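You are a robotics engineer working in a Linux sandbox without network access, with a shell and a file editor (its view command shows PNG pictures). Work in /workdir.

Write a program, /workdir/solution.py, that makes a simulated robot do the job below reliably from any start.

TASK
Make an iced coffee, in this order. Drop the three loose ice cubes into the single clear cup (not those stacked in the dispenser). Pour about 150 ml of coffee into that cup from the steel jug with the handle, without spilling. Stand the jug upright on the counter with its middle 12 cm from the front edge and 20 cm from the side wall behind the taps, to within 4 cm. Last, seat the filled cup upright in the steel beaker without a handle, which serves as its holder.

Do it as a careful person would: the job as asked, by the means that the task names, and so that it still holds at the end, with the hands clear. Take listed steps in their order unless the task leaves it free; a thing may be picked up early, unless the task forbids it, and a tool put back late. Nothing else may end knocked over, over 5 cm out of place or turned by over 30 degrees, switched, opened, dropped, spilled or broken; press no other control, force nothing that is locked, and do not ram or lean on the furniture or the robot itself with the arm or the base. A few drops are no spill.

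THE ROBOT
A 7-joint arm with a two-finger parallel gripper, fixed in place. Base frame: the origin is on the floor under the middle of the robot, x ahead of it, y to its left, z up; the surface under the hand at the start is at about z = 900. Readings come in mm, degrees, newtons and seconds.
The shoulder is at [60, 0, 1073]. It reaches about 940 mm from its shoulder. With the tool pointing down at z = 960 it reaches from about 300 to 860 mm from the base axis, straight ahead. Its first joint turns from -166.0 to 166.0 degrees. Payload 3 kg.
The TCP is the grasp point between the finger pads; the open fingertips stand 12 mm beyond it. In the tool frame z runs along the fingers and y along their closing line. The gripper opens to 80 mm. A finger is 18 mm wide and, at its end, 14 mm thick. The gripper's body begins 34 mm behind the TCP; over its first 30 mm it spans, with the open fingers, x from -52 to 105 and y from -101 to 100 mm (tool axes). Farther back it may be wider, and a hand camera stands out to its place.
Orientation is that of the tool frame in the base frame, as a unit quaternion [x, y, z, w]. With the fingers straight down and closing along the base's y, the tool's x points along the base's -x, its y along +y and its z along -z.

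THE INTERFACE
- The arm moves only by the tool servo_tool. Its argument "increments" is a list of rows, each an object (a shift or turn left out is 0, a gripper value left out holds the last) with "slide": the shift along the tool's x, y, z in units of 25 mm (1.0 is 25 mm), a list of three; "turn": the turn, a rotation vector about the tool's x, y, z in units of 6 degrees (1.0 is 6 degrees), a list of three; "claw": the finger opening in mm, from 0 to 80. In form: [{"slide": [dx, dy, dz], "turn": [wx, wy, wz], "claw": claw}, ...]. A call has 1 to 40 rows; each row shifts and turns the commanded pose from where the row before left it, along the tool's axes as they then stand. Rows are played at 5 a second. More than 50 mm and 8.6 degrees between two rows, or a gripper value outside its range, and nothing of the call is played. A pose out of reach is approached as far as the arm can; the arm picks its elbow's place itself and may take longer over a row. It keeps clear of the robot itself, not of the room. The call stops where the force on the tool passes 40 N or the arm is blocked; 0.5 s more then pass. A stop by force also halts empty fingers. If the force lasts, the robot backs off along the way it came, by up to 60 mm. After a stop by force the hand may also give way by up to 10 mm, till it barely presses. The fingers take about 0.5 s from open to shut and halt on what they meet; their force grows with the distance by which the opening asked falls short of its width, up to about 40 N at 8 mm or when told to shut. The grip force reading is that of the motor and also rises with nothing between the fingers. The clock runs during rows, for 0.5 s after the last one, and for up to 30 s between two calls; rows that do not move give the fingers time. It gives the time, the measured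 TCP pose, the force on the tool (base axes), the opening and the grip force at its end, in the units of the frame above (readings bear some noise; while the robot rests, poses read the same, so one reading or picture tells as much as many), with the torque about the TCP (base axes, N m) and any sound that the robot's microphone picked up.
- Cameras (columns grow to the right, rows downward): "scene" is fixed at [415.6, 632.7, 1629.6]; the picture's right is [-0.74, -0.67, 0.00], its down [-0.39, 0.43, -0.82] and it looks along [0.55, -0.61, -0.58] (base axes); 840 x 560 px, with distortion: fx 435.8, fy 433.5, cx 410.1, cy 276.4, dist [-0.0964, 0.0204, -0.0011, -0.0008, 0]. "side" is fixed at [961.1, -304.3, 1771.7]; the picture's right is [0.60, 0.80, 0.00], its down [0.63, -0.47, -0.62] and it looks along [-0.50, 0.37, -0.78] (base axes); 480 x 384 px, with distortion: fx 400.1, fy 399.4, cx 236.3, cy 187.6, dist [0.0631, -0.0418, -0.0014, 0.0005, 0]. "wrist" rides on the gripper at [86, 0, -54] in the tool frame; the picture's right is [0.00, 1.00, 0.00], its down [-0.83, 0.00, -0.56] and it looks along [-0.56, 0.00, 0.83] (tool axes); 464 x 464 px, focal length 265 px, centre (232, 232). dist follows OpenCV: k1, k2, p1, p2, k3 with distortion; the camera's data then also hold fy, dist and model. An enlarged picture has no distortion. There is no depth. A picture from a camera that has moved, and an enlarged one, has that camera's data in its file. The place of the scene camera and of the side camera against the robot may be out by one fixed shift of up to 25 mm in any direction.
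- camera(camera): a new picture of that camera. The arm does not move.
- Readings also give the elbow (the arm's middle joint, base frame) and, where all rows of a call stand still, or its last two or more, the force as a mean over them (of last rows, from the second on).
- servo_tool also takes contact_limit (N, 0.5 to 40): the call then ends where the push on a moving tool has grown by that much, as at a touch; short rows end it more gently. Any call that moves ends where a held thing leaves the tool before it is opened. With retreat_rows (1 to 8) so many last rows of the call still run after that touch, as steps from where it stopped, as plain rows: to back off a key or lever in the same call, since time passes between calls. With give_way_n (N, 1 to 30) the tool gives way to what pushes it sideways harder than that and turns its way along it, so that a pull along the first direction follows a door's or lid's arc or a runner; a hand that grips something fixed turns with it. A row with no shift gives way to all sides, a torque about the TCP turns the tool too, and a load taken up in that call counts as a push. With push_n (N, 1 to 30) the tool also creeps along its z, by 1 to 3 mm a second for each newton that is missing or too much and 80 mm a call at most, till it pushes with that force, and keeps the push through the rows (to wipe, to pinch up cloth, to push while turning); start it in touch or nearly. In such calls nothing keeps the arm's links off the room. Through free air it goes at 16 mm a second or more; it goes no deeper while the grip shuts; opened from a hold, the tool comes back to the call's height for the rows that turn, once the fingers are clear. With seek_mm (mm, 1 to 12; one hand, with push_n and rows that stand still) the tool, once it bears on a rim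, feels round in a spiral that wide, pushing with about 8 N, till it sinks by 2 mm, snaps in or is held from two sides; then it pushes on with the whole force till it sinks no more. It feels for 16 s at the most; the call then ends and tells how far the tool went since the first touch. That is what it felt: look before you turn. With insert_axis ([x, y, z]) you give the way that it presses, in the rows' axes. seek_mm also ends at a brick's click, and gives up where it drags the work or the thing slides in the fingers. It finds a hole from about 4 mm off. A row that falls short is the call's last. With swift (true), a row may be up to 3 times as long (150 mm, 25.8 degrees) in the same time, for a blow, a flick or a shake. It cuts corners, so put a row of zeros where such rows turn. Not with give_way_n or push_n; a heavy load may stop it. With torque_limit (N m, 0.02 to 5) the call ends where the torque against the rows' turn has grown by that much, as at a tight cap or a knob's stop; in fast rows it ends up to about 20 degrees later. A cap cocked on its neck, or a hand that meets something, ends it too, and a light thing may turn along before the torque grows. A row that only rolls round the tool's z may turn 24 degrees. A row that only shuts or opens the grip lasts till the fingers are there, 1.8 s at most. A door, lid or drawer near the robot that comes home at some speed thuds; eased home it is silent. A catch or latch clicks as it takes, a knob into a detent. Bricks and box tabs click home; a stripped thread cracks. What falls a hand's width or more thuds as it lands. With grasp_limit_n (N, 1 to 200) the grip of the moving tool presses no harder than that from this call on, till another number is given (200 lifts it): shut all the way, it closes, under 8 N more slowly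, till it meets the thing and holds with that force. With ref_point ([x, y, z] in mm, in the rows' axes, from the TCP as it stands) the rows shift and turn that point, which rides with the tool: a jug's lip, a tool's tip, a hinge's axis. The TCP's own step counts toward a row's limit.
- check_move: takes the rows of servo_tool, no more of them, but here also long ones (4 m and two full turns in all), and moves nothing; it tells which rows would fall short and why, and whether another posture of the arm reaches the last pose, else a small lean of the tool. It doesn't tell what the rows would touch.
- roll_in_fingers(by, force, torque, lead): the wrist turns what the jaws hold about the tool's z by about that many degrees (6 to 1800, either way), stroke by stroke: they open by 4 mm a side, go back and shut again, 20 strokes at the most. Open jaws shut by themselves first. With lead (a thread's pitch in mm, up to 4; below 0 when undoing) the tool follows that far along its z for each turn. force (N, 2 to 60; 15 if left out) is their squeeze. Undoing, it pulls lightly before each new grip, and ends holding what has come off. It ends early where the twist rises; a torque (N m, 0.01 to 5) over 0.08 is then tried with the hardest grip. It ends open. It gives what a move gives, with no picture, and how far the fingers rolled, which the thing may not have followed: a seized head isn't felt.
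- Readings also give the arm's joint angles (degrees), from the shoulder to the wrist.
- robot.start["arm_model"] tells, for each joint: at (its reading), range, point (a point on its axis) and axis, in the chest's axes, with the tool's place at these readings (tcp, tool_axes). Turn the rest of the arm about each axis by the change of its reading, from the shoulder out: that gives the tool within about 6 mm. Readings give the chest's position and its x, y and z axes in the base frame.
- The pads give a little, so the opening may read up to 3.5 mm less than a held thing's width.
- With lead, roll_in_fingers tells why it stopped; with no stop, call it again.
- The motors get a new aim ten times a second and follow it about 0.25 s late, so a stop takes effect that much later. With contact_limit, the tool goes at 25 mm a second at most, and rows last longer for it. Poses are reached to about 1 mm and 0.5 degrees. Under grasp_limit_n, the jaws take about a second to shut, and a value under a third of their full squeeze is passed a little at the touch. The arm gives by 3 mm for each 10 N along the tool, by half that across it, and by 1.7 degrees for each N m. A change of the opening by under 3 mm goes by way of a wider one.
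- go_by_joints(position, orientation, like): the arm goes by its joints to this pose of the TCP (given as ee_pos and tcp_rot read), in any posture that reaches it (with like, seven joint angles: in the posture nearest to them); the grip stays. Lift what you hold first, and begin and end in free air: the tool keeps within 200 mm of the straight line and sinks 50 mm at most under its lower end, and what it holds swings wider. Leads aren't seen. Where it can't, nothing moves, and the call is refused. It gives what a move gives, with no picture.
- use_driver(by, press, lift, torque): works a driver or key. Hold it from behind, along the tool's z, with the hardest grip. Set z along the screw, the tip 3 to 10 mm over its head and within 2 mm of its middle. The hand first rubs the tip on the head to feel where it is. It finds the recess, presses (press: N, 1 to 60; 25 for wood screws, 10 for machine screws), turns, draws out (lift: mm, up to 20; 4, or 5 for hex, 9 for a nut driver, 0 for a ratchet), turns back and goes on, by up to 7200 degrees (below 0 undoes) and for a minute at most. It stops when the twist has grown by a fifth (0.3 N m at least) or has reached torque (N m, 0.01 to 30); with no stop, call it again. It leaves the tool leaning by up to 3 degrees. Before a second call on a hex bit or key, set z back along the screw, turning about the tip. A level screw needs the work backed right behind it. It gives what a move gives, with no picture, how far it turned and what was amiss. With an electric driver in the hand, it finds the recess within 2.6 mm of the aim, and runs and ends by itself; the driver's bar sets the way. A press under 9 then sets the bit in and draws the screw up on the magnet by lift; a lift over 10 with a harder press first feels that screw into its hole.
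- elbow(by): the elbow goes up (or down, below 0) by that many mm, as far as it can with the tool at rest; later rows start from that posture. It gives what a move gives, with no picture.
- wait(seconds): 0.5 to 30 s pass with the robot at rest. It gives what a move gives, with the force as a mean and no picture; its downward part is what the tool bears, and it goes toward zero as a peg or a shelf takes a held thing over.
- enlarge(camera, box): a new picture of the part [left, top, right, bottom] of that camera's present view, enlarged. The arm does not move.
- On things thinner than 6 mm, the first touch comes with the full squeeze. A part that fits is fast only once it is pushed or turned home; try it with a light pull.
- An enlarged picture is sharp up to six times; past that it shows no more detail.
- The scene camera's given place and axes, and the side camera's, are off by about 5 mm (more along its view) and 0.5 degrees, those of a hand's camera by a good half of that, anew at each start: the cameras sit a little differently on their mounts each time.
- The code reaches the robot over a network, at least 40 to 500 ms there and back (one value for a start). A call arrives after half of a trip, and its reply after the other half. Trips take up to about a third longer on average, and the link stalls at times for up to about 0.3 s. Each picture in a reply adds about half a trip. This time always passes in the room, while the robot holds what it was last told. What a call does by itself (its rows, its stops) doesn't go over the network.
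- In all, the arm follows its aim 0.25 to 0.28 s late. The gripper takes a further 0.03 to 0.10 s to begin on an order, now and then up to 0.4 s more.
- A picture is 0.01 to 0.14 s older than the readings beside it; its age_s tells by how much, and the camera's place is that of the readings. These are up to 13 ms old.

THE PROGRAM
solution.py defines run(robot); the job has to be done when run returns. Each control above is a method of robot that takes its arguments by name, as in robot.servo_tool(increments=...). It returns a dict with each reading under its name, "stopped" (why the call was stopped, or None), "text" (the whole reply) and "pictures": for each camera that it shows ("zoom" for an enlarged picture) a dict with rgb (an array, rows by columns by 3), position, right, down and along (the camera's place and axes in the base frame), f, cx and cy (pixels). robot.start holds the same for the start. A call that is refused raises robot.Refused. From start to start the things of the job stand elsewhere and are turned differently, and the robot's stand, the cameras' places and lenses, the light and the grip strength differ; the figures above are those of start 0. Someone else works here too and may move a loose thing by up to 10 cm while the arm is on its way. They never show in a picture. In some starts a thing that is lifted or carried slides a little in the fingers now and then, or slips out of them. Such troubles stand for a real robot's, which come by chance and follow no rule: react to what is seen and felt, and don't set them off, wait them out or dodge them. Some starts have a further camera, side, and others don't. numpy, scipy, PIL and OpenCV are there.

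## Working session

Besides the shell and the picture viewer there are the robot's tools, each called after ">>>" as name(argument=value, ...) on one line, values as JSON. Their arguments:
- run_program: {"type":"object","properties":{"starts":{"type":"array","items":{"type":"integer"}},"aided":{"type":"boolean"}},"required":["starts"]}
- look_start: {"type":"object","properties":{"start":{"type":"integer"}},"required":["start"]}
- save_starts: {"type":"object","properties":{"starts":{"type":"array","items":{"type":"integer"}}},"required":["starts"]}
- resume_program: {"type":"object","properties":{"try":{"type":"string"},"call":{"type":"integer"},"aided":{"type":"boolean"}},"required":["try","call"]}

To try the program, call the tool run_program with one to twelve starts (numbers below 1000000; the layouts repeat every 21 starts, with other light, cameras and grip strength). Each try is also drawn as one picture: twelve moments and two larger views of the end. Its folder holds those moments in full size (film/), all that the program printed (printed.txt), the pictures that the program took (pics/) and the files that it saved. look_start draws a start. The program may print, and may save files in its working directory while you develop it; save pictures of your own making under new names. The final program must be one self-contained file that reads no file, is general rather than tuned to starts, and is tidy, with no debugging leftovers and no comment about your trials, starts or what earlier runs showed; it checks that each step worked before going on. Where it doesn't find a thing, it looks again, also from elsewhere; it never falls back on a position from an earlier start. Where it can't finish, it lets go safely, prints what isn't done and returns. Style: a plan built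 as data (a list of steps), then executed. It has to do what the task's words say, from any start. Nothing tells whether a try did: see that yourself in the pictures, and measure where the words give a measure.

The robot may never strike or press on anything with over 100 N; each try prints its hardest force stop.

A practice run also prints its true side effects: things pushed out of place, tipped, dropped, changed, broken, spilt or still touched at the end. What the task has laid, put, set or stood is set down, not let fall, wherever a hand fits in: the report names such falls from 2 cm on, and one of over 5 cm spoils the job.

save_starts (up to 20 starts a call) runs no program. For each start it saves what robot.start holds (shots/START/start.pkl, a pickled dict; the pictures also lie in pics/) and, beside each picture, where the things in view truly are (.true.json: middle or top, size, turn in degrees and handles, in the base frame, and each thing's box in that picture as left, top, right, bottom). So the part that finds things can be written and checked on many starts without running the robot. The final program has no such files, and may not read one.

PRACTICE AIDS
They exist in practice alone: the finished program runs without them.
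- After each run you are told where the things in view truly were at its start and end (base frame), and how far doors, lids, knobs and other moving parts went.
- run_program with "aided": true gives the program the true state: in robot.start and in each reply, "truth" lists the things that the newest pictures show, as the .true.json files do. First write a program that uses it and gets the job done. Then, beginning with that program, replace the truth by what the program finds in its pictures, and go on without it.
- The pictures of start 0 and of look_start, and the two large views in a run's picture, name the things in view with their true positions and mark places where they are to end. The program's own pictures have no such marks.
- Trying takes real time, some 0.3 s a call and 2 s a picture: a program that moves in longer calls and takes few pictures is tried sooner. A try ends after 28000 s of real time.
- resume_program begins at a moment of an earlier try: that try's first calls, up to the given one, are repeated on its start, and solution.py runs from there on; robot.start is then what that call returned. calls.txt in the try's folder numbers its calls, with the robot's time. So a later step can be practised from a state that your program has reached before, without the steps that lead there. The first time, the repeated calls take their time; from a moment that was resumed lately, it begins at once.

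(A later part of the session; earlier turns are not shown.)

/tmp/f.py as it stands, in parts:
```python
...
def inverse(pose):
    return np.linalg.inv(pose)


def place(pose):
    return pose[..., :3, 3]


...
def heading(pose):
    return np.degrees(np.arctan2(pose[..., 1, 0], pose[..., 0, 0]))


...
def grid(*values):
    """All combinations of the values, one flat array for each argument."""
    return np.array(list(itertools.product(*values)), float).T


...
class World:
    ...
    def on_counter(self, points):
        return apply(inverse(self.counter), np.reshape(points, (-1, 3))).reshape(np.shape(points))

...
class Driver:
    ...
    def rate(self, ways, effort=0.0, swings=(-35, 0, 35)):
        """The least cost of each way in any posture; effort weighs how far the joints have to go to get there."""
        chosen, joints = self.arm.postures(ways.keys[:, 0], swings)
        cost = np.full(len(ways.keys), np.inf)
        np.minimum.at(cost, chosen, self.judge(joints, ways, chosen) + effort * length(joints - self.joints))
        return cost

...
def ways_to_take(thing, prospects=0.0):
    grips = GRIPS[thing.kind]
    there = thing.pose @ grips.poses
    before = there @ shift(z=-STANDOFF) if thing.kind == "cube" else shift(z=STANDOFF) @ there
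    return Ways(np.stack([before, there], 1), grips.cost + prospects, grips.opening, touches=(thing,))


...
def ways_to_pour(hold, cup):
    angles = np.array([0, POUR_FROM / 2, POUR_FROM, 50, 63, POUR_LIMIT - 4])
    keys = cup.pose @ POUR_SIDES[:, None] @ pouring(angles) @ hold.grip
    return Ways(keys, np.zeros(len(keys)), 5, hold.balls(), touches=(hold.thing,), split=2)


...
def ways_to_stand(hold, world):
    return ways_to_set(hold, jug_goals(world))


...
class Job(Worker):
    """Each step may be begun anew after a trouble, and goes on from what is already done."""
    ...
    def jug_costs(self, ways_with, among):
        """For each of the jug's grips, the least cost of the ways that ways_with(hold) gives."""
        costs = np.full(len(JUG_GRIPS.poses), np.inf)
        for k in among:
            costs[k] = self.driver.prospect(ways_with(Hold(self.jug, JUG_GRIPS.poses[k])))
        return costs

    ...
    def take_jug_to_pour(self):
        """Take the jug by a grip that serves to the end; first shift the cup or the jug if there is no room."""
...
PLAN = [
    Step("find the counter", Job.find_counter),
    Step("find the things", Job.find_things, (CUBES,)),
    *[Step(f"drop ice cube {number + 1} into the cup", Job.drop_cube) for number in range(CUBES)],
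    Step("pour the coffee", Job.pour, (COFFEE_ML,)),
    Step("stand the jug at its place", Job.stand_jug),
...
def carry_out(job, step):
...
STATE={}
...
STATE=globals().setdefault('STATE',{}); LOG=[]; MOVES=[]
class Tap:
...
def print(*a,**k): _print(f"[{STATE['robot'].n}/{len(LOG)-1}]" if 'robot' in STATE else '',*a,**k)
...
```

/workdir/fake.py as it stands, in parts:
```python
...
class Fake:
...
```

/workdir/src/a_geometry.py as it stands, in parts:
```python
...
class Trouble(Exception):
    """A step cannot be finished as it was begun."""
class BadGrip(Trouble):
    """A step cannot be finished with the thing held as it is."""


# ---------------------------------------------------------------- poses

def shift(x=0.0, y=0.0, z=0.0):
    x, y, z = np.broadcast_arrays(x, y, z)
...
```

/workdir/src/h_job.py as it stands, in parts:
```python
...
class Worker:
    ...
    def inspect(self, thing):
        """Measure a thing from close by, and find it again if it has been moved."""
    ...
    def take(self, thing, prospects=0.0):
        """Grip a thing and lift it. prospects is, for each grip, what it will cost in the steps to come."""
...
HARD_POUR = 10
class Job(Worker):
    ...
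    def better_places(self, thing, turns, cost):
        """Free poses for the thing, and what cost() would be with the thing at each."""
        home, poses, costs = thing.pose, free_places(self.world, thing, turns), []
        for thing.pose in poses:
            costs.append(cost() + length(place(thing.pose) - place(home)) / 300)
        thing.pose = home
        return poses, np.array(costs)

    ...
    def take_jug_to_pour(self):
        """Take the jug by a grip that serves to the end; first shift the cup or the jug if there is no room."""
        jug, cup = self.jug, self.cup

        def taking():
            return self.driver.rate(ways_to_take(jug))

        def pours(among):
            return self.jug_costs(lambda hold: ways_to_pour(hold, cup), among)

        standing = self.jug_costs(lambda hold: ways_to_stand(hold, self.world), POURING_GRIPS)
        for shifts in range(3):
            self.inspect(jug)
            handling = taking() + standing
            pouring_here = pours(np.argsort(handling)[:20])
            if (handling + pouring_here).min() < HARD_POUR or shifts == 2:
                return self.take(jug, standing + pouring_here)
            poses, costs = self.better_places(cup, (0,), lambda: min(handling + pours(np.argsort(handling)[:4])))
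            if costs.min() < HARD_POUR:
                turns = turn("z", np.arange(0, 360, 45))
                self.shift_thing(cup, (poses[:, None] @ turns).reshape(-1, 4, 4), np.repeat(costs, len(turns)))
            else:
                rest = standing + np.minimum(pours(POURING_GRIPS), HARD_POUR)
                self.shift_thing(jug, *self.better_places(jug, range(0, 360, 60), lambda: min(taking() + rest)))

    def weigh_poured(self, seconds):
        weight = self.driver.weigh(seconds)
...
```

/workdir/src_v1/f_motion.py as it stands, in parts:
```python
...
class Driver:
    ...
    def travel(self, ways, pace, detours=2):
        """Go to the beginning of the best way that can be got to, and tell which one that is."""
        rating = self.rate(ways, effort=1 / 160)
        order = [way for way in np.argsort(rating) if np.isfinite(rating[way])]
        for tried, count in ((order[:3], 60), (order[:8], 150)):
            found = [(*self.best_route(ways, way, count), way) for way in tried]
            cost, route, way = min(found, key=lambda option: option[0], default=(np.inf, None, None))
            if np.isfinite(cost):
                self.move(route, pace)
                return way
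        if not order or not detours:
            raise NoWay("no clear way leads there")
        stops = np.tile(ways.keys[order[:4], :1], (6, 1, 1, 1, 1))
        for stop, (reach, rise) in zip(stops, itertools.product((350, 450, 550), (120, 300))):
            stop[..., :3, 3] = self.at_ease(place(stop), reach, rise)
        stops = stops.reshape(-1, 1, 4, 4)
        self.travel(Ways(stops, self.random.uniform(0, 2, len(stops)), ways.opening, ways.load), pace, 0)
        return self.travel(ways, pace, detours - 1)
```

```bash
cd /workdir; cat fake.py; OMP_NUM_THREADS=1 python3 fake.py 11 2>&1 | tail -40; nproc
```

```text
import sys,pickle,numpy as np,lib,types,copy,time
from lay import truth
from scipy.spatial.transform import Rotation as Rot
def mod():
    m=types.ModuleType('sol'); sys.modules['sol']=m; src=lib.source()+open('dev/truth_eyes.py').read()+open('dev/log.py').read(); open('/tmp/f.py','w').write(src); exec(compile(src,'/tmp/f.py','exec'),m.__dict__); return m
class Fake:
    class Refused(Exception): pass
    def __init__(s,S,i,jit=0):
        s.S=S; s.start=pickle.load(open(f'shots/{i}/start.pkl','rb')); s.arm=S.Arm(s.start); s.q=np.array(s.start['joint angles'],float); s.T=s.arm.tool(s.q); s.op=80; s.t=0
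        T=truth(i); s.start['truth']=T; s.th=[[S.NAMES[t['name']],S.true_pose(t),t['name']] for t in T if t['name'] in S.NAMES]; s.held=None; s.ml=0; s.rooms=[]; s.w=S.World(S.true_counter(T)); s.info=[]
        rng=np.random.default_rng(jit)
        if jit:
            for t in s.th:
                for _ in range(50):
                    p=S.shift(*rng.uniform(-70,70,2))@t[1]@S.turn('z',rng.uniform(0,360)); s.w.things=[S.Thing(o[0],None,o[1]) for o in s.th if o is not t]
                    B=np.array([(x,0,20,r) for x,r,_,_ in S.CYLINDERS[t[0]]]); u=s.w.on_counter(S.place(p))
                    if s.w.clearance(p[None],B,worktop=False)[0]>15 and u[0]>(60 if t[0]=='cube' else 85) and np.hypot(*p[:2,3])<max(np.hypot(*t[1][:2,3])+20,880): t[1]=p; break
            s.w.things=[]
    def rep(s,**k):
        S=s.S; tr=[]
        for t in s.th:
            p=s.T@s.g if t is s.held else t[1]; c=S.place(p@S.shift(-18 if t[0]=='jug' else 0,0,S.HEIGHTS[t[0]]/2))
            tr.append(dict(name=t[2],centre=c,yaw=S.heading(p)+(180 if t[0]=='jug' else 0),tilt=S.tilt(p),foot_top_z=[p[2,3]]))
        return dict(time=s.t,ee_pos=S.place(s.T),tcp_rot=Rot.from_matrix(s.T[:3,:3]).as_quat(),opening=s.op,stopped=None,truth=tr,torque=[0,0,0],**{'joint angles':s.q})|k
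    def camera(s,camera):
        c=s.T@s.S.CAMERA_IN_TOOL; r=s.rep(); r['pictures']={camera:dict(right=c[:3,0],down=c[:3,1],along=c[:3,2],position=c[:3,3],f=265.4,cx=232,cy=232,rgb=np.zeros((464,464,3),np.uint8))}; return r
    def wait(s,seconds):
        s.t+=seconds
        if s.held and s.held[0]=='jug': s.ml=max(s.ml,(s.S.tilt(s.T@s.g)-53)*9)
        return s.rep(**{'mean force':[0,0,{'jug':-4.5+s.ml/102,'cup':-1.9,'cube':-.08,None:0}[s.held and s.held[0]]]})
    def servo_tool(s,increments,contact_limit=None,**k):
        S=s.S; assert len(increments)<=40; s.t+=.6; Q=[]; stop=None
        for r in increments:
            s.t+=.2
            if 'claw' in r:
                s.op=r['claw']
                if s.op==0:
                    t=min([t for t in s.th if t[1][2,3]<905],key=lambda t:S.length(S.place(t[1]@S.shift(z=S.HEIGHTS[t[0]]))-S.place(s.T))); s.held=t; s.g=S.inverse(s.T)@t[1]; s.op={'cube':20,'jug':15 if np.hypot(*(S.inverse(t[1])@s.T)[:2,3])>45 else 2,'cup':2.3}[t[0]]
                    s.info.append(f"{t[0][:3]}{180-S.tilt(s.T):.0f}")
                elif s.held: s.held[1]=s.T@s.g; s.held=None
                continue
            assert np.linalg.norm(r['slide'])<=2 and np.linalg.norm(r['turn'])*6<=8.6
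            s.T=s.T@S.at(np.multiply(r['slide'],25))@S.turned(np.radians(np.multiply(r['turn'],6))); s.q,ok=s.arm.solve(s.q,s.T,4); Q.append(s.q)
            if not ok: s.T=s.arm.tool(s.q); stop='short'; break
            if contact_limit and s.held and (s.T@s.g)[2,3]<(926 if s.held[0]=='cup' and any(t[0]=='beaker' and np.hypot(*(t[1]-s.T@s.g)[:2,3])<9 for t in s.th) else 900): stop='as much as was asked'; break
        if Q:
            Q=np.array(Q); s.w.things=[S.Thing(t[0],None,t[1]) for t in s.th if t is not s.held and t[1][2,3]<905]
            a=s.w.arm_clearance(s.arm,Q).min(); s.w.things=[]
            s.rooms.append((a,s.w.clearance(s.arm.tool(Q),S.HAND_BALLS).min(),-s.arm.strain(Q).max(),-abs(Q[:,2]).max()))
        return s.rep(stopped=stop)
if __name__=='__main__':
    import io,contextlib
    for a in sys.argv[1:]:
        i,j=(list(map(int,a.split(':')))+[0])[:2]; S=mod(); f=Fake(S,i,j); o=io.StringIO(); S.pickle=types.SimpleNamespace(dump=lambda *a:0)
        with contextlib.redirect_stdout(o): S.run(f)
        L=o.getvalue().splitlines(); print(a,'t',round(f.t),L[-1],'rooms',np.min(f.rooms,0).round(1),' '.join(f.info),[l[:70] for l in L[:-1] if 'done:' not in l[:18] and 'are poured' not in l][:3],flush=True)
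11 t 188 [110/38] cpu 31 pictures 39 rooms [ 58.4  23.   -0.1 -37.2] cub0 cub0 cub20 ['[82/31] pour the coffee: no clear way leads there', '[86/32] pour the coffee: no clear way leads there', '[90/33] pour the coffee: no clear way leads there']
2
```

```bash
cd /workdir; cat > q1.py <<'E'
import sys,fake,numpy as np,io,contextlib,types
i,j=(list(map(int,sys.argv[1].split(':')))+[0])[:2]
S=fake.mod(); f=fake.Fake(S,i,j); S.pickle=types.SimpleNamespace(dump=lambda *a:0)
job=S.Job(f)
for st in S.PLAN[:5]: S.carry_out(job,st)
w=job.world; jug,cup=job.jug,job.cup
for t in w.things: print(t.kind,w.on_counter(S.place(t.pose)).round(),S.place(t.pose).round(),round(S.heading(S.inverse(w.counter)@t.pose)))
np.set_printoptions(linewidth=200,precision=1,suppress=True)
P=S.POURING_GRIPS
standing=job.jug_costs(lambda h:S.ways_to_stand(h,w),P)
taking=job.driver.rate(S.ways_to_take(jug))
pours=job.jug_costs(lambda h:S.ways_to_pour(h,cup),P)
right, back, lean, blind = S.grid((0, 1), range(-30, 46, 15), range(0, 31, 10), (0, 1))
for k in P: print(k,right[k],back[k],lean[k],blind[k],'take',taking[k].round(1),'stand',standing[k].round(1),'pour',pours[k].round(1))
print(taking)
try: job.take_jug_to_pour()
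except Exception as e:
    import traceback; traceback.print_exc()
E
OMP_NUM_THREADS=1 python3 q1.py 11 2>&1 | tail -80
```

```text
Traceback (most recent call last):
  File "/workdir/q1.py", line 5, in <module>
    for st in S.PLAN[:5]: S.carry_out(job,st)
                          ~~~~~~~~~~~^^^^^^^^
  File "/tmp/f.py", line 1494, in carry_out
    step.action(job, *step.arguments)
    ~~~~~~~~~~~^^^^^^^^^^^^^^^^^^^^^^
  File "/tmp/f.py", line 1297, in find_counter
    first = self.picture()
  File "/tmp/f.py", line 1557, in picture
    v=_picture(self,*a,**k); r=self.robot.last; v.truth=[t for t in r.get('truth',[]) if t['name'] in NAMES]
                               ^^^^^^^^^^^^^^^
AttributeError: 'Fake' object has no attribute 'last'
```

```bash
cd /workdir; cat dev/log.py; echo ------; cat dev/truth_eyes.py; echo -----; cat dev/faults.py
```

```text
# ======== dev only: logging
import pickle,time,sys
NAMES={'ice cube':'cube','plastic cup':'cup','steel milk jug':'jug','steel beaker':'beaker'}
STATE=globals().setdefault('STATE',{}); LOG=[]; MOVES=[]
class Tap:
    def __init__(s,r): s.r=r; s.start=r.start; s.Refused=r.Refused; s.last=r.start; s.n=0
    def __getattr__(s,k):
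        def f(**kw):
            s.last=getattr(s.r,k)(**kw); s.n+=1
            if s.last.get('stopped') and 'as much as was asked' not in s.last['stopped']: print('   STOP call',s.n,s.last['stopped'][:110])
            if s.last.get('heard'): MOVES.append(('heard',s.n,s.last['heard']))
            if k=='wait': MOVES.append(('wait',s.n,kw['seconds'],s.last['mean force'],s.last['torque'],s.last['opening']))
            return s.last
        return f
_picture=Worker.picture
def picture(self,*a,**k):
    v=_picture(self,*a,**k); r=self.robot.last; v.truth=[t for t in r.get('truth',[]) if t['name'] in NAMES]
    fr=sys._getframe(1); who=[]
    while fr and len(who)<4: who.append(fr.f_code.co_name); fr=fr.f_back
    if v.rgb is not None:
        LOG.append(dict(n=self.robot.n,who=who,png=cv2.imencode('.png',v.rgb)[1],pose=v.pose@inverse(self.mount),mount=self.mount,focus=v.focus,centre=v.centre,free=np.packbits(v.free),truth=v.truth,tool=self.driver.pose,opening=self.driver.opening,
          held=self.hold and self.hold.thing.kind,grip=self.hold and self.hold.grip,first=self.hold and self.hold.first_grip,seen=self.hold and self.hold.seen,poured=self.poured,things=[(t.kind,t.pose) for t in self.world.things],counter=self.world.counter,time=r.get('time')))
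    return v
Worker.picture=picture
_fit_near=fit_near
def fit_near(views,thing,pose,reach,turns):
    p,s=_fit_near(views,thing,pose,reach,turns)
    if len(views)==1 and LOG: LOG[-1].setdefault('fits',[]).append((thing.kind,pose,p,s,sys._getframe(2).f_code.co_name))
    return p,s
_change=change_in_cup
def change_in_cup(*a):
    c=_change(*a); LOG[-1]['change']=c; print('   change %.3f'%c) if c<0.1 else None; return c
_print=print
def print(*a,**k): _print(f"[{STATE['robot'].n}/{len(LOG)-1}]" if 'robot' in STATE else '',*a,**k)
_play=Driver.play
def play(self,keys,pace,**o):
    K=np.concatenate([self.pose[None],np.reshape(keys,(-1,4,4))]); P=np.concatenate(list(eased_chunks(K,pace))); Q,ok=self.arm.follow(self.joints,P[None]); q0=self.joints
    s=_play(self,keys,pace,**o); d=np.abs(Q[0,-1]-self.joints).max()
    MOVES.append(('move',self.robot.n,q0,Q[0],self.joints,gap_between(self.pose,K[-1]),s,self.opening))
    if not s and (d>10 or not ok[0]): print('   joints off call',self.robot.n,ok[0],Q[0,-1].round(),self.joints.round())
    return s
Driver.play=play
_run=run
def run(robot):
    r=Tap(robot); STATE['robot']=r; t=time.process_time()
    try: _run(r)
    finally:
        print('cpu',round(time.process_time()-t),'pictures',len(LOG))
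        if LOG: pickle.dump(dict(log=LOG,moves=MOVES,start={k:v for k,v in robot.start.items() if k!='pictures'}),open('log.pkl','wb'))
------

# ======== dev only: perception by truth
import pickle,sys,time
NAMES={'ice cube':'cube','plastic cup':'cup','steel milk jug':'jug','steel beaker':'beaker'}
def true_pose(t):
    k=NAMES[t['name']]; c=t['centre']; z=t.get('foot_top_z',[900])[0]
    if k=='jug': return shift(c[0],c[1],z)@turn('z',t['yaw']+180)@shift(18)
    return shift(c[0],c[1],z)@turn('z',t['yaw'])
def true_counter(T):
    c=[t for t in T if t['name']=='right counter corner'][0]
    return shift(*c['top'])@turn('z',c['yaw']+90)@shift(-160,-310)
STATE={}
def guess_counter(views): return true_counter(STATE['robot'].start['truth'])
def fit_counter(views,pose): return pose
def fit_mount(views,opening): return np.eye(4)
def search(views,world,thing,surplus=0):
    for v in views[::-1]:
        for t in v.truth:
            if NAMES.get(t['name'])==thing.kind and t['foot_top_z'][0]<903 and (thing.kind=='cube' or t['tilt']<10):
                p=true_pose(t)
                if all(length(place(p)-place(o.pose))>12 for o in world.things if o is not thing and o.kind==thing.kind): return p
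def fit_thing(view,thing,reach):
    for t in view.truth:
        if NAMES.get(t['name'])==thing.kind:
            p=true_pose(t)
            if length(place(p)-place(thing.pose))<15:
                p[2,3]=thing.pose[2,3]; return p
def fit_grip(view,tool,opening,hold,random): return hold.grip
def change_in_cup(*a): return 0.2
def part_shows(view,thing,part): return fit_thing(view,thing,6) is not None
-----

# ======== dev only: the belief about a thing is displaced just before the arm sets off to it
_rng=np.random.default_rng(); _seen={}
_travel=Worker.travel
def displace(self,thing):
    w=self.world
    for _ in range(200):
        a=_rng.uniform(0,2*np.pi); r=_rng.uniform(25,100); p=shift(r*np.cos(a),r*np.sin(a))@thing.pose@turn('z',_rng.uniform(-30,30))
        B=np.array([(x,0,20,rr) for x,rr,_,_ in CYLINDERS[thing.kind]]); u=w.on_counter(place(p))
        if w.clearance(p[None],B,(thing,),worktop=False)[0]>25 and u[0]>90 and np.hypot(*p[:2,3])<max(np.hypot(*thing.pose[:2,3]),800):
            print('   FAULT',thing.kind,round(r)); thing.pose=p; return
_inspect=Worker.inspect
def inspect(self,thing):
    who=sys._getframe(1).f_code.co_name; key=(who,thing.kind,self.hold is None)
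    first=key not in _seen; _seen[key]=1; mode=_rng.integers(3) if first and who!='jug_is_at_goal' and place(thing.pose)[2]<905 else -1
    if mode==0: displace(self,thing)
    _inspect(self,thing)
    if mode==1: displace(self,thing)
Worker.inspect=inspect
```

```bash
cd /workdir; sed -i 's/^job=S.Job(f)/r=S.Tap(f); S.STATE["robot"]=r; job=S.Job(r)/' q1.py; OMP_NUM_THREADS=1 python3 q1.py 11 2>&1 | tail -80
```

```text
Traceback (most recent call last):
  File "/workdir/q1.py", line 16, in <module>
    try: job.take_jug_to_pour()
         ~~~~~~~~~~~~~~~~~~~~^^
  File "/tmp/f.py", line 1378, in take_jug_to_pour
    return self.take(jug, standing + pouring_here)
           ~~~~~~~~~^^^^^^^^^^^^^^^^^^^^^^^^^^^^^^
  File "/tmp/f.py", line 1201, in take
    way = self.travel(ways_to_take(thing, prospects))
  File "/tmp/f.py", line 1174, in travel
    way = self.driver.travel(ways, STEADY if self.carries_vessel() else SWIFT)
  File "/tmp/f.py", line 888, in travel
    return self.travel(ways, pace, detours - 1)
           ~~~~~~~~~~~^^^^^^^^^^^^^^^^^^^^^^^^^
  File "/tmp/f.py", line 888, in travel
    return self.travel(ways, pace, detours - 1)
           ~~~~~~~~~~~^^^^^^^^^^^^^^^^^^^^^^^^^
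  File "/tmp/f.py", line 882, in travel
    raise BadGrip("no clear way leads there")
sol.BadGrip: no clear way leads there
beaker [479. 458.   0.] [829.  68. 900.] 83
jug [230. 517.   0.] [580. 127. 900.] 4
cup [409. 682.   0.] [759. 292. 900.] 173
17 0.0 0.0 0.0 1.0 take 4.5 stand 0.0 pour inf
22 0.0 0.0 30.0 0.0 take inf stand 0.0 pour inf
25 0.0 15.0 0.0 1.0 take 4.4 stand 0.0 pour inf
26 0.0 15.0 10.0 0.0 take 1.8 stand 0.0 pour inf
28 0.0 15.0 20.0 0.0 take inf stand 0.0 pour inf
30 0.0 15.0 30.0 0.0 take inf stand 0.0 pour inf
32 0.0 30.0 0.0 0.0 take 2.4 stand 0.0 pour inf
33 0.0 30.0 0.0 1.0 take 4.4 stand 0.0 pour inf
34 0.0 30.0 10.0 0.0 take 2.9 stand 0.0 pour inf
36 0.0 30.0 20.0 0.0 take inf stand 0.0 pour 2.0
38 0.0 30.0 30.0 0.0 take inf stand 0.0 pour 1.6
40 0.0 45.0 0.0 0.0 take inf stand 0.0 pour inf
41 0.0 45.0 0.0 1.0 take 4.5 stand 0.0 pour inf
42 0.0 45.0 10.0 0.0 take inf stand 0.0 pour 3.7
44 0.0 45.0 20.0 0.0 take inf stand 0.0 pour 2.3
46 0.0 45.0 30.0 0.0 take inf stand 0.0 pour 1.9
65 1.0 0.0 0.0 1.0 take 4.4 stand 0.0 pour inf
70 1.0 0.0 30.0 0.0 take 4.5 stand 0.0 pour 3.3
73 1.0 15.0 0.0 1.0 take 4.4 stand 0.0 pour inf
74 1.0 15.0 10.0 0.0 take inf stand 0.0 pour inf
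76 1.0 15.0 20.0 0.0 take inf stand 0.0 pour inf
78 1.0 15.0 30.0 0.0 take 4.6 stand 0.0 pour inf
80 1.0 30.0 0.0 0.0 take 1.4 stand 0.0 pour inf
81 1.0 30.0 0.0 1.0 take 4.5 stand 0.0 pour inf
82 1.0 30.0 10.0 0.0 take inf stand 0.0 pour inf
84 1.0 30.0 20.0 0.0 take inf stand 0.0 pour inf
86 1.0 30.0 30.0 0.0 take inf stand 0.0 pour inf
88 1.0 45.0 0.0 0.0 take 1.4 stand 0.0 pour inf
89 1.0 45.0 0.0 1.0 take 4.6 stand 0.0 pour inf
90 1.0 45.0 10.0 0.0 take inf stand 0.0 pour inf
92 1.0 45.0 20.0 0.0 take inf stand 0.0 pour inf
94 1.0 45.0 30.0 0.0 take inf stand 0.0 pour inf
[0.2 0.2 2.9 0.6 inf 2.  inf 3.7 0.2 0.3 2.9 0.7 inf 2.  inf 3.7 0.2 4.5 2.4 0.7 inf 2.  inf 3.6 0.2 4.4 1.8 0.7 inf 2.  inf 3.6 2.4 4.4 2.9 0.7 inf 2.  inf 3.6 inf 4.5 inf 0.7 inf 2.1 inf 3.7 1.
 0.2 2.4 0.6 inf 2.  inf 3.6 0.2 0.2 2.1 0.6 inf 2.  inf 3.7 0.2 4.4 3.2 0.6 inf 2.  4.5 3.7 0.2 4.4 inf 0.6 inf 2.  4.6 3.7 1.4 4.5 inf 0.6 inf 2.  inf 3.6 1.4 4.6 inf 0.6 inf 2.  inf 3.9]
```

```bash
cd /workdir; python3 - <<'E'
import re
p='src/a_geometry.py'; s=open(p).read()
s=s.replace('''    """A step cannot be finished with the thing held as it is."""
''','''    """A step cannot be finished with the thing held as it is."""


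class NoWay(BadGrip):
    """The arm finds no clear way to where it has to go."""
''')
open(p,'w').write(s)
p='src/f_motion.py'; s=open(p).read()
s=s.replace('raise BadGrip("no clear way leads there")','raise NoWay("no clear way leads there")')
open(p,'w').write(s)
p='src/h_job.py'; s=open(p).read()
old=s[s.index('        for shifts in range(3):'):s.index('            poses, costs = self.better_places(cup')]
new='''        for limit in (HARD_POUR, HARD_POUR, np.inf):
            self.inspect(jug)
            handling = taking() + standing
            pouring_here = pours(np.argsort(handling)[:20])
            if (handling + pouring_here).min() < limit:
                with suppress(NoWay):
                    return self.take(jug, standing + pouring_here)
                handling[np.isfinite(pouring_here)] = np.inf
'''
s=s.replace(old,new)
s=s.replace('''lambda: min(taking() + rest)))
''','''lambda: min(taking() + rest)))
        raise Trouble("there is no room to pour")
''')
open(p,'w').write(s)
E
(OMP_NUM_THREADS=1 python3 fake.py 11 11:1 11:2 16 16:1 16:2 > f1.txt 2>&1 &) ; OMP_NUM_THREADS=1 python3 fake.py 1:1 2:1 7:1 12:1 17:1 18:1 20:1 > f2.txt 2>&1; sleep 5; cat f1.txt f2.txt
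```

```text
11 t 387 [188/65] cpu 18 pictures 66 rooms [ 44.3  23.   -0.1 -37.2] cub0 cub0 cub20 cup7 jug5 cup14 []
11:1 t 406 [207/72] cpu 23 pictures 73 rooms [ 50.6  27.5  -0.1 -35.2] cub0 cub0 cub22 jug5 cup14 jug11 cup7 []
11:2 t 337 [166/58] cpu 15 pictures 59 rooms [ 50.7  23.   -0.2 -58.2] cub0 cub0 cub20 jug11 cup14 []
16 t 400 [191/65] cpu 24 pictures 66 rooms [ 18.4  30.7  -0.1 -57.4] cub0 cub0 cub0 jug21 cup25 cup25 ['[160/55] seat the cup in the beaker: no clear way leads there']
16:1 t 344 [167/58] cpu 15 pictures 59 rooms [ 16.6  19.7  -0.3 -40. ] cub0 cub0 cub0 jug11 cup14 []
16:2 t 353 [169/58] cpu 14 pictures 59 rooms [ 33.3  17.9  -0.2 -32.9] cub20 cub0 cub0 jug5 cup25 []
1:1 t 377 [186/65] cpu 17 pictures 66 rooms [ 45.6  27.8  -0.2 -67.5] cub22 cub0 cub0 cup7 jug11 cup14 []
2:1 t 387 [188/65] cpu 17 pictures 66 rooms [ 50.7  23.   -0.  -30.6] cub0 cub0 cub20 cup14 jug5 cup25 []
7:1 t 826 [558/198] cpu 147 pictures 199 rooms [ 37.1  12.6  -0.2 -61.4] cub20 cub20 cub40 jug11 jug5 jug5 jug5 jug5 jug5 jug5 jug5 jug5 jug5 jug5 jug5 jug5 jug5 jug5 jug5 jug5 jug5 jug5 jug5 jug5 jug5 jug5 jug5 ['[138/51] pour the coffee: there is no room to pour', '[198/72] pour the coffee: there is no room to pour', '[258/93] pour the coffee: there is no room to pour']
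12:1 t 813 [558/198] cpu 265 pictures 199 rooms [ 36.1  35.7  -0.4 -28.6] cub0 cub0 cub0 jug5 jug5 jug5 jug5 jug5 jug5 jug5 jug5 jug5 jug5 jug5 jug5 jug5 jug5 jug5 jug5 jug5 jug5 jug5 jug5 jug5 jug5 jug5 jug5 ['[138/51] pour the coffee: there is no room to pour', '[198/72] pour the coffee: there is no room to pour', '[258/93] pour the coffee: there is no room to pour']
17:1 t 385 [188/65] cpu 28 pictures 66 rooms [ 41.7  22.7  -0.3 -82.7] cub0 cub20 cub22 cup14 jug5 cup14 []
18:1 t 122 [76/31] cpu 19 pictures 32 rooms [ 43.5  23.   -0.1 -25.1] cub0 cub20 ['[62/24] drop ice cube 3 into the cup: no clear way leads there', '[64/25] drop ice cube 3 into the cup: no clear way leads there', '[66/26] drop ice cube 3 into the cup: no clear way leads there']
20:1 t 386 [188/65] cpu 38 pictures 66 rooms [ 30.9  11.8  -0.8 -97. ] cub0 cub10 cub41 jug11 jug21 cup14 []
```

```bash
cd /workdir; cat src/d_view.py src/e_sight.py
```

```text
# ---------------------------------------------------------------- pictures

WRIST_SIZE, WRIST_FOCUS = 464, 265.4
PALM_ROW = 420
FAINT = 0.001  # the power of an edge that counts half


@dataclass
class View:
    """A camera's pose (x right, y down, z ahead), its lens, its picture and the pixels that are free of the hand."""
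    pose: np.ndarray
    focus: tuple = (WRIST_FOCUS, WRIST_FOCUS)
    centre: tuple = (WRIST_SIZE / 2, WRIST_SIZE / 2)
    distortion: tuple = (0, 0, 0, 0, 0)
    rgb: np.ndarray = None
    free: np.ndarray = None
    edge_maps: dict = field(default_factory=dict)

    @classmethod
    def of(cls, picture):
        pose = np.eye(4)
        pose[:3] = np.transpose([picture[key] for key in ("right", "down", "along", "position")])
        return cls(pose, (picture["f"], picture.get("fy", picture["f"])), (picture["cx"], picture["cy"]),
                   tuple(picture.get("dist", cls.distortion)), picture["rgb"],
                   np.ones(picture["rgb"].shape[:2], bool))

    def project(self, points):
        """The columns and rows at which the points show; far outside the picture for those behind it."""
        x, y, z = coordinates_in(self.pose, points)
        ahead = z > 0.7 * np.hypot(x, y)
        z = np.where(ahead, z, np.inf)
        x, y = x / z, y / z
        if any(self.distortion):
            k1, k2, p1, p2, k3 = self.distortion
            square = x * x + y * y
            gain = 1 + square * (k1 + square * (k2 + square * k3))
            x, y = (x * gain + 2 * p1 * x * y + p2 * (square + 2 * x * x),
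                    y * gain + 2 * p2 * x * y + p1 * (square + 2 * y * y))
        return [np.where(ahead, value * focus + centre, -1e4).astype(np.float32).reshape(points.shape[:-1])
                for value, focus, centre in zip((x, y), self.focus, self.centre)]

    def shows(self, points):
        return sample(self.free.astype(np.float32), *self.project(points)) > 0.9

    def with_free(self, *images):
        return np.dstack([*images, np.ones(self.free.shape)]).astype(np.float32) * self.free[..., None]

    @cached_property
    def tones(self):
        """How pale each pixel is (wood 0, grey about 1), and the logarithm of its brightness against the wood's."""
        red, green, blue = np.moveaxis(cv2.GaussianBlur(self.rgb.astype(np.float32), (0, 0), 0.6), -1, 0) + 10
        ratio, light = blue / red, np.log(red + green + blue)
        wood = (green < 0.85 * red) & (ratio < 0.55)
        usual, lit = (np.median(ratio[wood]), np.median(light[wood])) if wood.mean() > 0.02 else (0.3, np.median(light))
        return np.clip((ratio - usual) / (0.95 - usual), -0.1, 1), light - lit

    @cached_property
    def maps(self):
        pale, light = self.tones
        return {"wood": self.with_free(np.clip(1.5 - 4 * pale, 0, 1)),
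                "pale": self.with_free(np.clip(pale, 0, 0.5) * 2),
                "dark": self.with_free(np.clip(-light - 0.5, 0, 1))}

    def edge_map(self, blur):
        """The direction across sharp edges (as cosine and sine of twice its angle), weaker where they are faint."""
        blur = np.clip(round(2 * blur) / 2, 1, 12)
        if blur not in self.edge_maps:
            even = odd = power = 0
            for tone, weight in zip(self.tones, (1, 0.5)):
                y, x = np.gradient(weight * (tone - cv2.GaussianBlur(tone, (0, 0), 3)))
                even, odd, power = even + x * x - y * y, odd + 2 * x * y, power + x * x + y * y
            even, odd = [cv2.GaussianBlur(part, (0, 0), blur) for part in (even, odd)]
            around = cv2.GaussianBlur(power, (0, 0), 2 * blur) + cv2.GaussianBlur(power, (0, 0), blur) + FAINT / blur
            self.edge_maps[blur] = self.with_free(1.6 * even / around, 1.6 * odd / around)
        return self.edge_maps[blur]


def sample(image, columns, rows):
    """The image's values between its pixels, and zero outside it."""
    count, width = columns.size, 1024
    maps = [np.pad(part.ravel(), (0, -count % width + width)).reshape(-1, width) for part in (columns, rows)]
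    values = cv2.remap(image, *maps, cv2.INTER_LINEAR)
    return values.reshape(-1, *image.shape[2:])[:count].reshape(columns.shape + image.shape[2:])


def free_pixels(balls):
    """The part of the hand camera's picture that neither the palm nor the balls (in the tool's frame) hide."""
    columns, rows = np.meshgrid(*[(np.arange(0, WRIST_SIZE, 4) - WRIST_SIZE / 2 + 1.5) / WRIST_FOCUS] * 2)
    rays = np.stack([columns, rows, np.ones_like(rows)], -1)
    middles = apply(inverse(CAMERA_IN_TOOL), balls[:, :3])
    along = np.maximum(rays / length(rays)[..., None] @ middles.T, 0)
    free = (length(middles) ** 2 - along ** 2 > (balls[:, 3] + 1.5) ** 2).all(-1).repeat(4, 0).repeat(4, 1)
    free[PALM_ROW:] = False
    return free


# ---------------------------------------------------------------- matching shapes to pictures

@dataclass
class Shape:
    """What a thing looks like: short pieces of its edges (n, 2, 3), and patches (map's name, weight, points)."""
    edges: np.ndarray
    patches: tuple = ()


def edges_along(*lines, spacing):
    """Short pieces, evenly spread, of the lines through the given corners."""
    pieces = []
    for corners in map(np.array, lines):
        marks = np.concatenate([[0], np.cumsum(length(np.diff(corners, axis=0)))])
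        count = max(round(marks[-1] / spacing), 1)
        ends = (np.arange(count)[:, None] + 0.5) * marks[-1] / count + (0, 0.3)
        pieces.append(np.stack([np.interp(ends, marks, values) for values in corners.T], -1))
    return np.concatenate(pieces)


def circle(radius, height, middle=(0, 0)):
    points = ring(radius, height, 120) + (*middle, 0)
    return np.concatenate([points, points[:1]])


def agreement(views, shape, poses, blur):
    """How well the views show the shape at each pose, up to about 1. blur is in mm."""
    chunks = np.array_split(poses, 1 + len(poses) * len(shape.edges) // 200000)
    if len(chunks) > 1:
        return np.concatenate([agreement(views, shape, chunk, blur) for chunk in chunks])
    ends = [apply(poses, shape.edges[:, k]) for k in (0, 1)]
    sums = np.zeros((1 + len(shape.patches), 2, len(poses)))
    for view in views:
        (columns, rows), (next_columns, next_rows) = view.project(ends[0]), view.project(ends[1])
        distance = np.median(length(ends[0][:, 0] - place(view.pose)))
        even, odd, free = np.moveaxis(sample(view.edge_map(blur * view.focus[0] / distance), columns, rows), -1, 0)
        x, y = next_columns - columns, next_rows - rows
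        sums[0] += ((even * (y * y - x * x) - odd * 2 * x * y) / (x * x + y * y + 1e-9)).mean(-1), free.mean(-1)
        for total, (name, _, points) in zip(sums[1:], shape.patches):
            total += sample(view.maps[name], *view.project(apply(poses, points))).mean(-2).T
    weights = [1] + [weight for _, weight, _ in shape.patches]
    return weights @ (sums[:, 0] / np.maximum(sums[:, 1], 0.3 * len(views)))


def peak(score, reach, step, rounds=3):
    """Where within ±reach score(*values) is highest, and how high: on a grid first, then ever finer."""
    tried = grid(*[np.arange(-r, r + s / 2, s) for r, s in zip(reach, step)])
    for level in np.arange(2 * rounds + 1) // 2:
        scores = score(*tried)
        best = tried[:, scores.argmax()]
        tried = best[:, None] + grid(*[(-s, 0, s) for s in np.divide(step, 2 ** (level + 1))])
    return best, scores.max()


# ---------------------------------------------------------------- the hand camera's mount

def fit_mount(views, opening):
    """How the hand camera sits against its given pose, from where the open finger pads show."""
    corners = np.array([(8.9, 2, 9.5), (8.9, 8.7, 9.5), (8.9, 8.7, -4.9),
                        (8.9, 7.7, -4.9), (-8.3, 7.7, -4.9), (-8.3, 3, -4.9)]) + (0, opening / 2, 0)
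    pads = Shape(edges_along(*[corners[k:k + 3] * (1, side, 1) for k in (0, 3) for side in (-1, 1)], spacing=1.5))
    views = [replace(view, pose=CAMERA_IN_TOOL, free=np.ones_like(view.free), edge_maps={}) for view in views]
    offset, score = peak(lambda *offset: agreement(views, pads, shift(*offset), 0.4), (9, 7, 11), (1, 1, 1))
    return inverse(CAMERA_IN_TOOL) @ at(-offset) @ CAMERA_IN_TOOL if score > 0.5 else np.eye(4)


# ---------------------------------------------------------------- the counter

def disc(radius, height):
    return np.concatenate([ring(radius, height, 10), ring(radius / 2, height, 5)])


def counter_shape():
    """Its front edge, the foot of the wall, the drain, the pick-up trays and the round plate, and the wood between."""
    trays = [[(200, y, 13), (305, y, 13), (305, y + 118, 13), (200, y + 118, 13)] for y in (607, 810, 1013)]
    edges = edges_along([(3, 0, 0), (3, 560, 0)], [(49, 560, 0), (49, 0, 0), (800, 0, 0)], *trays,
                        circle(DRAIN_RADIUS, 2, DRAIN), circle(PLATE_RADIUS, 3, PLATE), spacing=25)
    wood = grid(range(75, 640, 70), range(35, 1200, 70), (0,)).T
    wood = wood[(length(wood[:, :2] - DRAIN) > DRAIN_RADIUS + 20) & (length(wood[:, :2] - PLATE) > PLATE_RADIUS + 20)
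                & ((wood[:, 0] > 330) | (wood[:, 1] < 580))]
    beyond = [grid((-150, -60, 20), range(40, 1200, 80), (0,)).T, grid(range(60, 800, 80), (0,), (30, 120)).T]
    fittings = [grid((150, 270), (667, 870, 1073), (16,)).T, disc(35, 0) + (*DRAIN, 0), disc(130, 0) + (*PLATE, 0)]
    return Shape(edges, (("wood", 1, wood), ("wood", -0.6, np.concatenate(beyond)),
                         ("wood", -0.6, np.concatenate(fittings))))


COUNTER = counter_shape()


def guess_counter(views):
    """The counter's rough pose, with the robot anywhere in front of it and turned any way."""
    def counter(x, y, angle):
        return turn("z", angle) @ shift(x + 300, y - 550, COUNTER_HEIGHT)

    best, _ = peak(lambda *tried: agreement(views, COUNTER, counter(*tried), 25), (200, 400, 180), (40, 40, 5), 1)
    return counter(*best)


def fit_counter(views, pose):
    """The counter's pose near this one that agrees best with the views."""
    for blur in (12, 5, 2):
        def moved(x, y, angle):
            return pose @ shift(300, 400) @ turn("z", angle) @ shift(x - 300, y - 400)

        step = np.multiply(blur, (1, 1, 0.15))
        best, score = peak(lambda *move: agreement(views, COUNTER, moved(*move), blur), 4 * step, step, 2)
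        pose = moved(*best)
    if score < 0.9:
        raise Trouble("the counter isn't to be made out")
    return pose


# ---------------------------------------------------------------- the loose things

def cube_shape():
    square = np.array([(1, 1), (-1, 1), (-1, -1), (1, -1), (1, 1)]) * 9.8
    lines = [np.column_stack([square, np.full(5, z)]) for z in (2, 16)] + [[(*c, 2), (*c, 16)] for c in square[:4]]
    return Shape(edges_along(*lines, spacing=4.5),
                 (("pale", 0.3, grid((-7, 0, 7), (-7, 0, 7), (4, 14)).T), ("pale", -0.25, ring(23, 9, 16))))


def jug_shape():
    """The rim with the spout, the sides of the handle, and the dark inside."""
    angle = np.linspace(-np.pi, np.pi, 181)
    radius = 34.6 + (JUG_LIP - 34.6) * np.exp(-(np.degrees(angle) / 19) ** 2)
    rim = np.stack([radius * np.cos(angle), radius * np.sin(angle), np.full(181, JUG_HEIGHT - 1.3)], -1)
    angle = np.radians(np.linspace(70, 170, 12))
    sides = [np.stack([22 * np.cos(angle) - 51.5, np.full(12, y), 24 * np.sin(angle) + 73], -1) for y in (-7.8, 7.8)]
    return Shape(edges_along(rim, *sides, spacing=3.5),
                 (("wood", -0.5, disc(27, JUG_HEIGHT)), ("dark", 0.2, disc(27, JUG_HEIGHT)),
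                  ("pale", 0.15, np.array([(38, 0, 108), (-45, 0, 96), (-55, 0, 96), (-65, 0, 91)]))))


def cup_shape(coffee=0.0):
    """The rim, the ridge under it, and the foot or else the surface of so many ml of coffee with the ice in it."""
    rings = circle(45, 116.4), circle(41.3, 105.4)
    if coffee < 25:
        return Shape(edges_along(*rings, circle(30.5, 4), spacing=7))
    level = np.interp(coffee, (25, 90, 150, 230), (23, 46, 64, 83))
    radius = 27.8 + level * np.tan(np.radians(CUP_TAPER))
    return Shape(edges_along(*rings, circle(radius, level), spacing=7), (("dark", 0.15, ring(radius - 5, level, 20)),))


def beaker_shape():
    return Shape(edges_along(circle(43.8, 86.4), circle(37.2, 85.2), spacing=9),
                 (("wood", -0.5, disc(33, BEAKER_HEIGHT)), ("dark", -0.2, ring(40.5, 86, 16))))


SHAPES = {"cube": cube_shape(), "jug": jug_shape(), "cup": cup_shape(), "beaker": beaker_shape()}
# For each kind: the turn after which it looks the same, the room it needs, the agreement that shows it to be there.
PERIOD = {"cube": 90, "jug": 360, "cup": 0, "beaker": 0}
FOOT = {"cube": 6, "jug": 30, "cup": 22, "beaker": 30}
ENOUGH = {"cube": 0.36, "jug": 0.55, "cup": 0.35, "beaker": 0.38}


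def outline(thing):
    return apply(thing.pose, thing.shape.edges[:, 0])


def fit_near(views, thing, pose, reach, turns):
    """The pose near this one at which a standing thing agrees best with the views, and that agreement."""
    for blur, step, rounds in ((2, (3, 3, 9), 1), (1, (1, 1, 3), 2)):
        def moved(x, y, angle):
            return pose @ shift(x, y) @ turn("z", angle)

        best, score = peak(lambda *move: agreement(views, thing.shape, moved(*move), blur),
                           (reach, reach, turns), step if turns else (*step[:2], 1e-3), rounds)
        pose, reach, turns = moved(*best), 2, min(turns, 6)
    return pose, score


def fit_thing(view, thing, reach):
    """Where the view shows the thing, if that is within reach of its known pose."""
    pose, score = fit_near([view], thing, thing.pose, reach, min(PERIOD[thing.kind] / 2, 3 * reach))
    return pose if score > ENOUGH[thing.kind] else None


def part_shows(view, thing, part):
    """Whether these few of the thing's edges show at their known place, and no better at another."""
    thing = replace(thing, shape=Shape(thing.shape.edges[part]))
    here, around = [fit_near([view], thing, thing.pose, reach, 0)[1] for reach in (6, 42)]
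    return here > np.clip(around - 0.08, 0.4, 0.7)


def search(views, world, thing, surplus=0.0):
    """Where on the free worktop the views show the thing best, if they show it well enough."""
    across, along = np.arange(55, 780, 5), np.arange(15, 920, 5)
    poses = world.standing(*grid(across, along))
    room = world.distance(place(poses @ shift(z=12)), without=(thing,), worktop=False)
    possible = (room > FOOT[thing.kind]) & (length(place(poses)[:, :2]) < 1050)
    if thing.kind == "cube":
        possible &= length(world.on_counter(place(poses))[:, :2] - DRAIN) > DRAIN_RADIUS + 3
    scores = np.full(len(poses), -np.inf)
    scores[possible] = agreement(views, thing.shape, poses[possible], 3)
    tops = ndimage.maximum_filter(scores.reshape(len(across), -1), 7).ravel() == scores
    likely = poses[np.argsort(np.where(tops, -scores, np.inf))[:8]]
    pose, score = max((fit_near(views, thing, pose, 6, PERIOD[thing.kind] / 2) for pose in likely), key=itemgetter(1))
    return pose if score > ENOUGH[thing.kind] + surplus else None


def change_in_cup(cup, first, second):
    """The share of the cup's lower part that looks different in two views from the same place."""
    points = apply(cup.pose, np.concatenate([ring(r, z, 2 * r) for r in range(2, 29, 3) for z in (12, 32)]))
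    first, second = [sample(cv2.GaussianBlur(np.dstack(view.tones), (0, 0), 1), *view.project(points))
                     for view in (first, second)]
    return (np.abs(second - first).sum(-1) > 0.15).mean()


# How far a pinched wall shifts and turns as a rule: along the rim, between the pads, and up.
PINCH_PLAY = np.array([2, 2, 6, 2, 4, 5])
PALM_EDGE = shift(22, 0, -34)
JUG_BASE = edges_along(circle(43.7, 2), spacing=3.5)


def fit_grip(view, tool, opening, hold, random):
    """The grip in which the view shows a vessel that is held by its wall, if it shows it at all.

    The rim tells how far it has slid. The jug's foot shows only faintly, but tells best how far it has swung.
    """
    grip, edges = hold.grip, hold.thing.shape.edges
    view = replace(view, free=np.ones_like(view.free), edge_maps={})
    view.free[int(view.project(place(tool @ PALM_EDGE))[1]):] = False
    points = apply(inverse(grip), edges[:, 0])
    clear = (points[:, 0] > 6) | View(CAMERA_IN_TOOL, free=free_pixels(finger_balls(opening))).shows(points)
    parts = [(1, Shape(edges[clear & view.shows(apply(tool, points)) & (edges[:, 0, 0] > -CUP_RIM - 2)]))]
    if len(parts[0][1].edges) < 8:
        return None
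    if hold.thing.kind == "jug":
        eye = place(grip @ CAMERA_IN_TOOL)[:2]
        parts.append((0.35, Shape(JUG_BASE[JUG_BASE[:, 0, :2] @ eye > 25 * length(eye)])))
    up = grip[2, :3] * (1, 0, 1) / length(grip[2, ::2])
    pinch = np.eye(4)
    pinch[:3, :3] = np.transpose([np.cross((0, 1, 0), up), (0, 1, 0), up])
    moves = random.normal(size=(3000, 6)) * PINCH_PLAY
    moves[1000:, 2] = random.uniform(-8, 38, 2000)
    moves[2300:, 4] *= 4
    for blur in (3, 3, 2, 2, 1.3, 1.3, 0.8, 0.8, 0.8, 0.8):
        grips = grip @ pinch @ at(moves[:, :3]) @ turned(np.radians(moves[:, 3:])) @ inverse(pinch)
        scores = (sum(weight * agreement([view], shape, tool @ inverse(grips), blur) for weight, shape in parts)
                  - 0.04 * np.log1p((moves / PINCH_PLAY) ** 2).sum(-1))
        best = moves[np.argsort(-scores)[:40]]
        spread = np.cov(best.T) / 2 + np.diag(PINCH_PLAY / 20) ** 2
        moves = np.concatenate([best, random.choice(best, 600) + random.multivariate_normal(np.zeros(6), spread, 600)])
    return grips[scores.argmax()] if scores.max() > 0.3 else None
```

```bash
cd /workdir; cat > q1.py <<'E'
import sys,fake,numpy as np,io,contextlib,types
i,j=(list(map(int,sys.argv[1].split(':')))+[0])[:2]
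S=fake.mod(); f=fake.Fake(S,i,j); S.pickle=types.SimpleNamespace(dump=lambda *a:0)
r=S.Tap(f); S.STATE["robot"]=r; job=S.Job(r)
S.ATTEMPTS=1
for st in S.PLAN[:5]: S.carry_out(job,st)
w=job.world; jug,cup=job.jug,job.cup
for t in w.things: print(t.kind,w.on_counter(S.place(t.pose)).round(),S.place(t.pose).round(),round(S.heading(S.inverse(w.counter)@t.pose)))
np.set_printoptions(linewidth=200,precision=1,suppress=True)
P=S.POURING_GRIPS
standing=job.jug_costs(lambda h:S.ways_to_stand(h,w),P)
taking=job.driver.rate(S.ways_to_take(jug))
pours=job.jug_costs(lambda h:S.ways_to_pour(h,cup),P)
right, back, lean, blind = S.grid((0, 1), range(-30, 46, 15), range(0, 31, 10), (0, 1))
for k in P:
  if np.isfinite(taking[k]) or np.isfinite(pours[k]): print(k,right[k],back[k],lean[k],blind[k],'take',taking[k].round(1),'stand',standing[k].round(1),'pour',pours[k].round(1))
handling=taking+standing
poses,costs=job.better_places(cup,(0,),lambda:min(handling+job.jug_costs(lambda h:S.ways_to_pour(h,cup),np.argsort(handling)[:4])))
for p,c in zip(poses,costs): print(w.on_counter(S.place(p)).round(),c.round(1),end='; ')
E
OMP_NUM_THREADS=1 python3 q1.py 7:1 > f1.txt 2>&1 & OMP_NUM_THREADS=1 python3 q1.py 12:1 >f2.txt 2>&1; wait; cat f1.txt; echo; cat f2.txt
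```

```text
beaker [377. 500.   0.] [140. 727. 900.] -10
jug [140. 465.   0.] [175. 490. 900.] -162
cup [390. 345.   0.] [295. 740. 900.] 47
22 0.0 0.0 30.0 0.0 take 3.6 stand 0.0 pour inf
26 0.0 15.0 10.0 0.0 take 1.2 stand 0.0 pour inf
28 0.0 15.0 20.0 0.0 take 2.1 stand 0.0 pour inf
30 0.0 15.0 30.0 0.0 take 3.6 stand 0.0 pour inf
32 0.0 30.0 0.0 0.0 take 2.4 stand 0.0 pour inf
34 0.0 30.0 10.0 0.0 take 1.9 stand 0.0 pour inf
36 0.0 30.0 20.0 0.0 take 2.7 stand 0.0 pour inf
38 0.0 30.0 30.0 0.0 take 3.9 stand 0.0 pour inf
40 0.0 45.0 0.0 0.0 take 2.3 stand 0.0 pour inf
41 0.0 45.0 0.0 1.0 take 5.6 stand 0.0 pour inf
42 0.0 45.0 10.0 0.0 take 2.9 stand 0.0 pour inf
44 0.0 45.0 20.0 0.0 take 5.1 stand 0.0 pour inf
46 0.0 45.0 30.0 0.0 take 6.5 stand 0.0 pour inf
70 1.0 0.0 30.0 0.0 take 3.9 stand 0.0 pour inf
73 1.0 15.0 0.0 1.0 take 5.7 stand 0.0 pour inf
74 1.0 15.0 10.0 0.0 take 0.7 stand 0.0 pour inf
76 1.0 15.0 20.0 0.0 take 2.1 stand 0.0 pour inf
78 1.0 15.0 30.0 0.0 take 3.6 stand 0.0 pour inf
80 1.0 30.0 0.0 0.0 take 2.3 stand 0.0 pour inf
81 1.0 30.0 0.0 1.0 take 4.9 stand 0.0 pour inf
82 1.0 30.0 10.0 0.0 take 0.9 stand 0.0 pour inf
84 1.0 30.0 20.0 0.0 take 2.2 stand 0.0 pour inf
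86 1.0 30.0 30.0 0.0 take 3.7 stand 0.0 pour inf
88 1.0 45.0 0.0 0.0 take 4.1 stand 0.0 pour inf
89 1.0 45.0 0.0 1.0 take 4.9 stand 0.0 pour inf
90 1.0 45.0 10.0 0.0 take 1.5 stand 0.0 pour inf
92 1.0 45.0 20.0 0.0 take 2.3 stand 0.0 pour inf
94 1.0 45.0 30.0 0.0 take 3.7 stand 0.0 pour inf
[480. 290.   0.] inf; [480. 340.   0.] inf; [480. 390.   0.] inf; [480. 590.   0.] inf; 
beaker [372. 613.   0.] [317. 633. 900.] 135
jug [186. 488.   0.] [275. 413. 900.] 150
cup [514. 380.   0.] [583. 569. 900.] 27
17 0.0 0.0 0.0 1.0 take 4.5 stand 0.0 pour inf
22 0.0 0.0 30.0 0.0 take 4.2 stand 0.1 pour inf
25 0.0 15.0 0.0 1.0 take 4.5 stand 0.0 pour inf
26 0.0 15.0 10.0 0.0 take 0.6 stand 0.0 pour inf
28 0.0 15.0 20.0 0.0 take 2.0 stand 0.0 pour inf
30 0.0 15.0 30.0 0.0 take 3.6 stand 0.1 pour inf
32 0.0 30.0 0.0 0.0 take 1.5 stand 0.0 pour inf
33 0.0 30.0 0.0 1.0 take 4.5 stand 0.0 pour inf
34 0.0 30.0 10.0 0.0 take 0.6 stand 0.0 pour inf
36 0.0 30.0 20.0 0.0 take 2.0 stand 0.0 pour inf
38 0.0 30.0 30.0 0.0 take 3.7 stand 0.1 pour inf
40 0.0 45.0 0.0 0.0 take 1.5 stand 0.0 pour inf
41 0.0 45.0 0.0 1.0 take 4.5 stand 0.0 pour inf
42 0.0 45.0 10.0 0.0 take 0.6 stand 0.0 pour inf
44 0.0 45.0 20.0 0.0 take 2.0 stand 0.0 pour inf
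46 0.0 45.0 30.0 0.0 take 3.7 stand 0.1 pour inf
65 1.0 0.0 0.0 1.0 take 4.8 stand 0.0 pour inf
70 1.0 0.0 30.0 0.0 take 3.6 stand 0.0 pour inf
73 1.0 15.0 0.0 1.0 take 4.9 stand 0.0 pour inf
74 1.0 15.0 10.0 0.0 take 0.7 stand 0.0 pour inf
76 1.0 15.0 20.0 0.0 take 2.0 stand 0.0 pour inf
78 1.0 15.0 30.0 0.0 take 4.1 stand 0.0 pour inf
80 1.0 30.0 0.0 0.0 take 1.9 stand 0.0 pour inf
81 1.0 30.0 0.0 1.0 take 4.9 stand 0.0 pour inf
82 1.0 30.0 10.0 0.0 take 0.6 stand 0.0 pour inf
84 1.0 30.0 20.0 0.0 take 2.0 stand 0.0 pour inf
86 1.0 30.0 30.0 0.0 take 4.8 stand 0.0 pour inf
88 1.0 45.0 0.0 0.0 take 1.8 stand 0.0 pour inf
89 1.0 45.0 0.0 1.0 take 4.8 stand 0.0 pour inf
90 1.0 45.0 10.0 0.0 take 0.6 stand 0.0 pour inf
92 1.0 45.0 20.0 0.0 take 2.0 stand 0.0 pour inf
94 1.0 45.0 30.0 0.0 take 4.0 stand 0.0 pour inf
[370. 440.   0.] inf; [425. 390.   0.] inf; [425. 440.   0.] inf; [425. 490.   0.] inf; [480. 290.   0.] inf; [480. 340.   0.] inf; [480. 390.   0.] inf; [480. 440.   0.] inf; [480. 490.   0.] inf; [480. 540.   0.] inf; 
```

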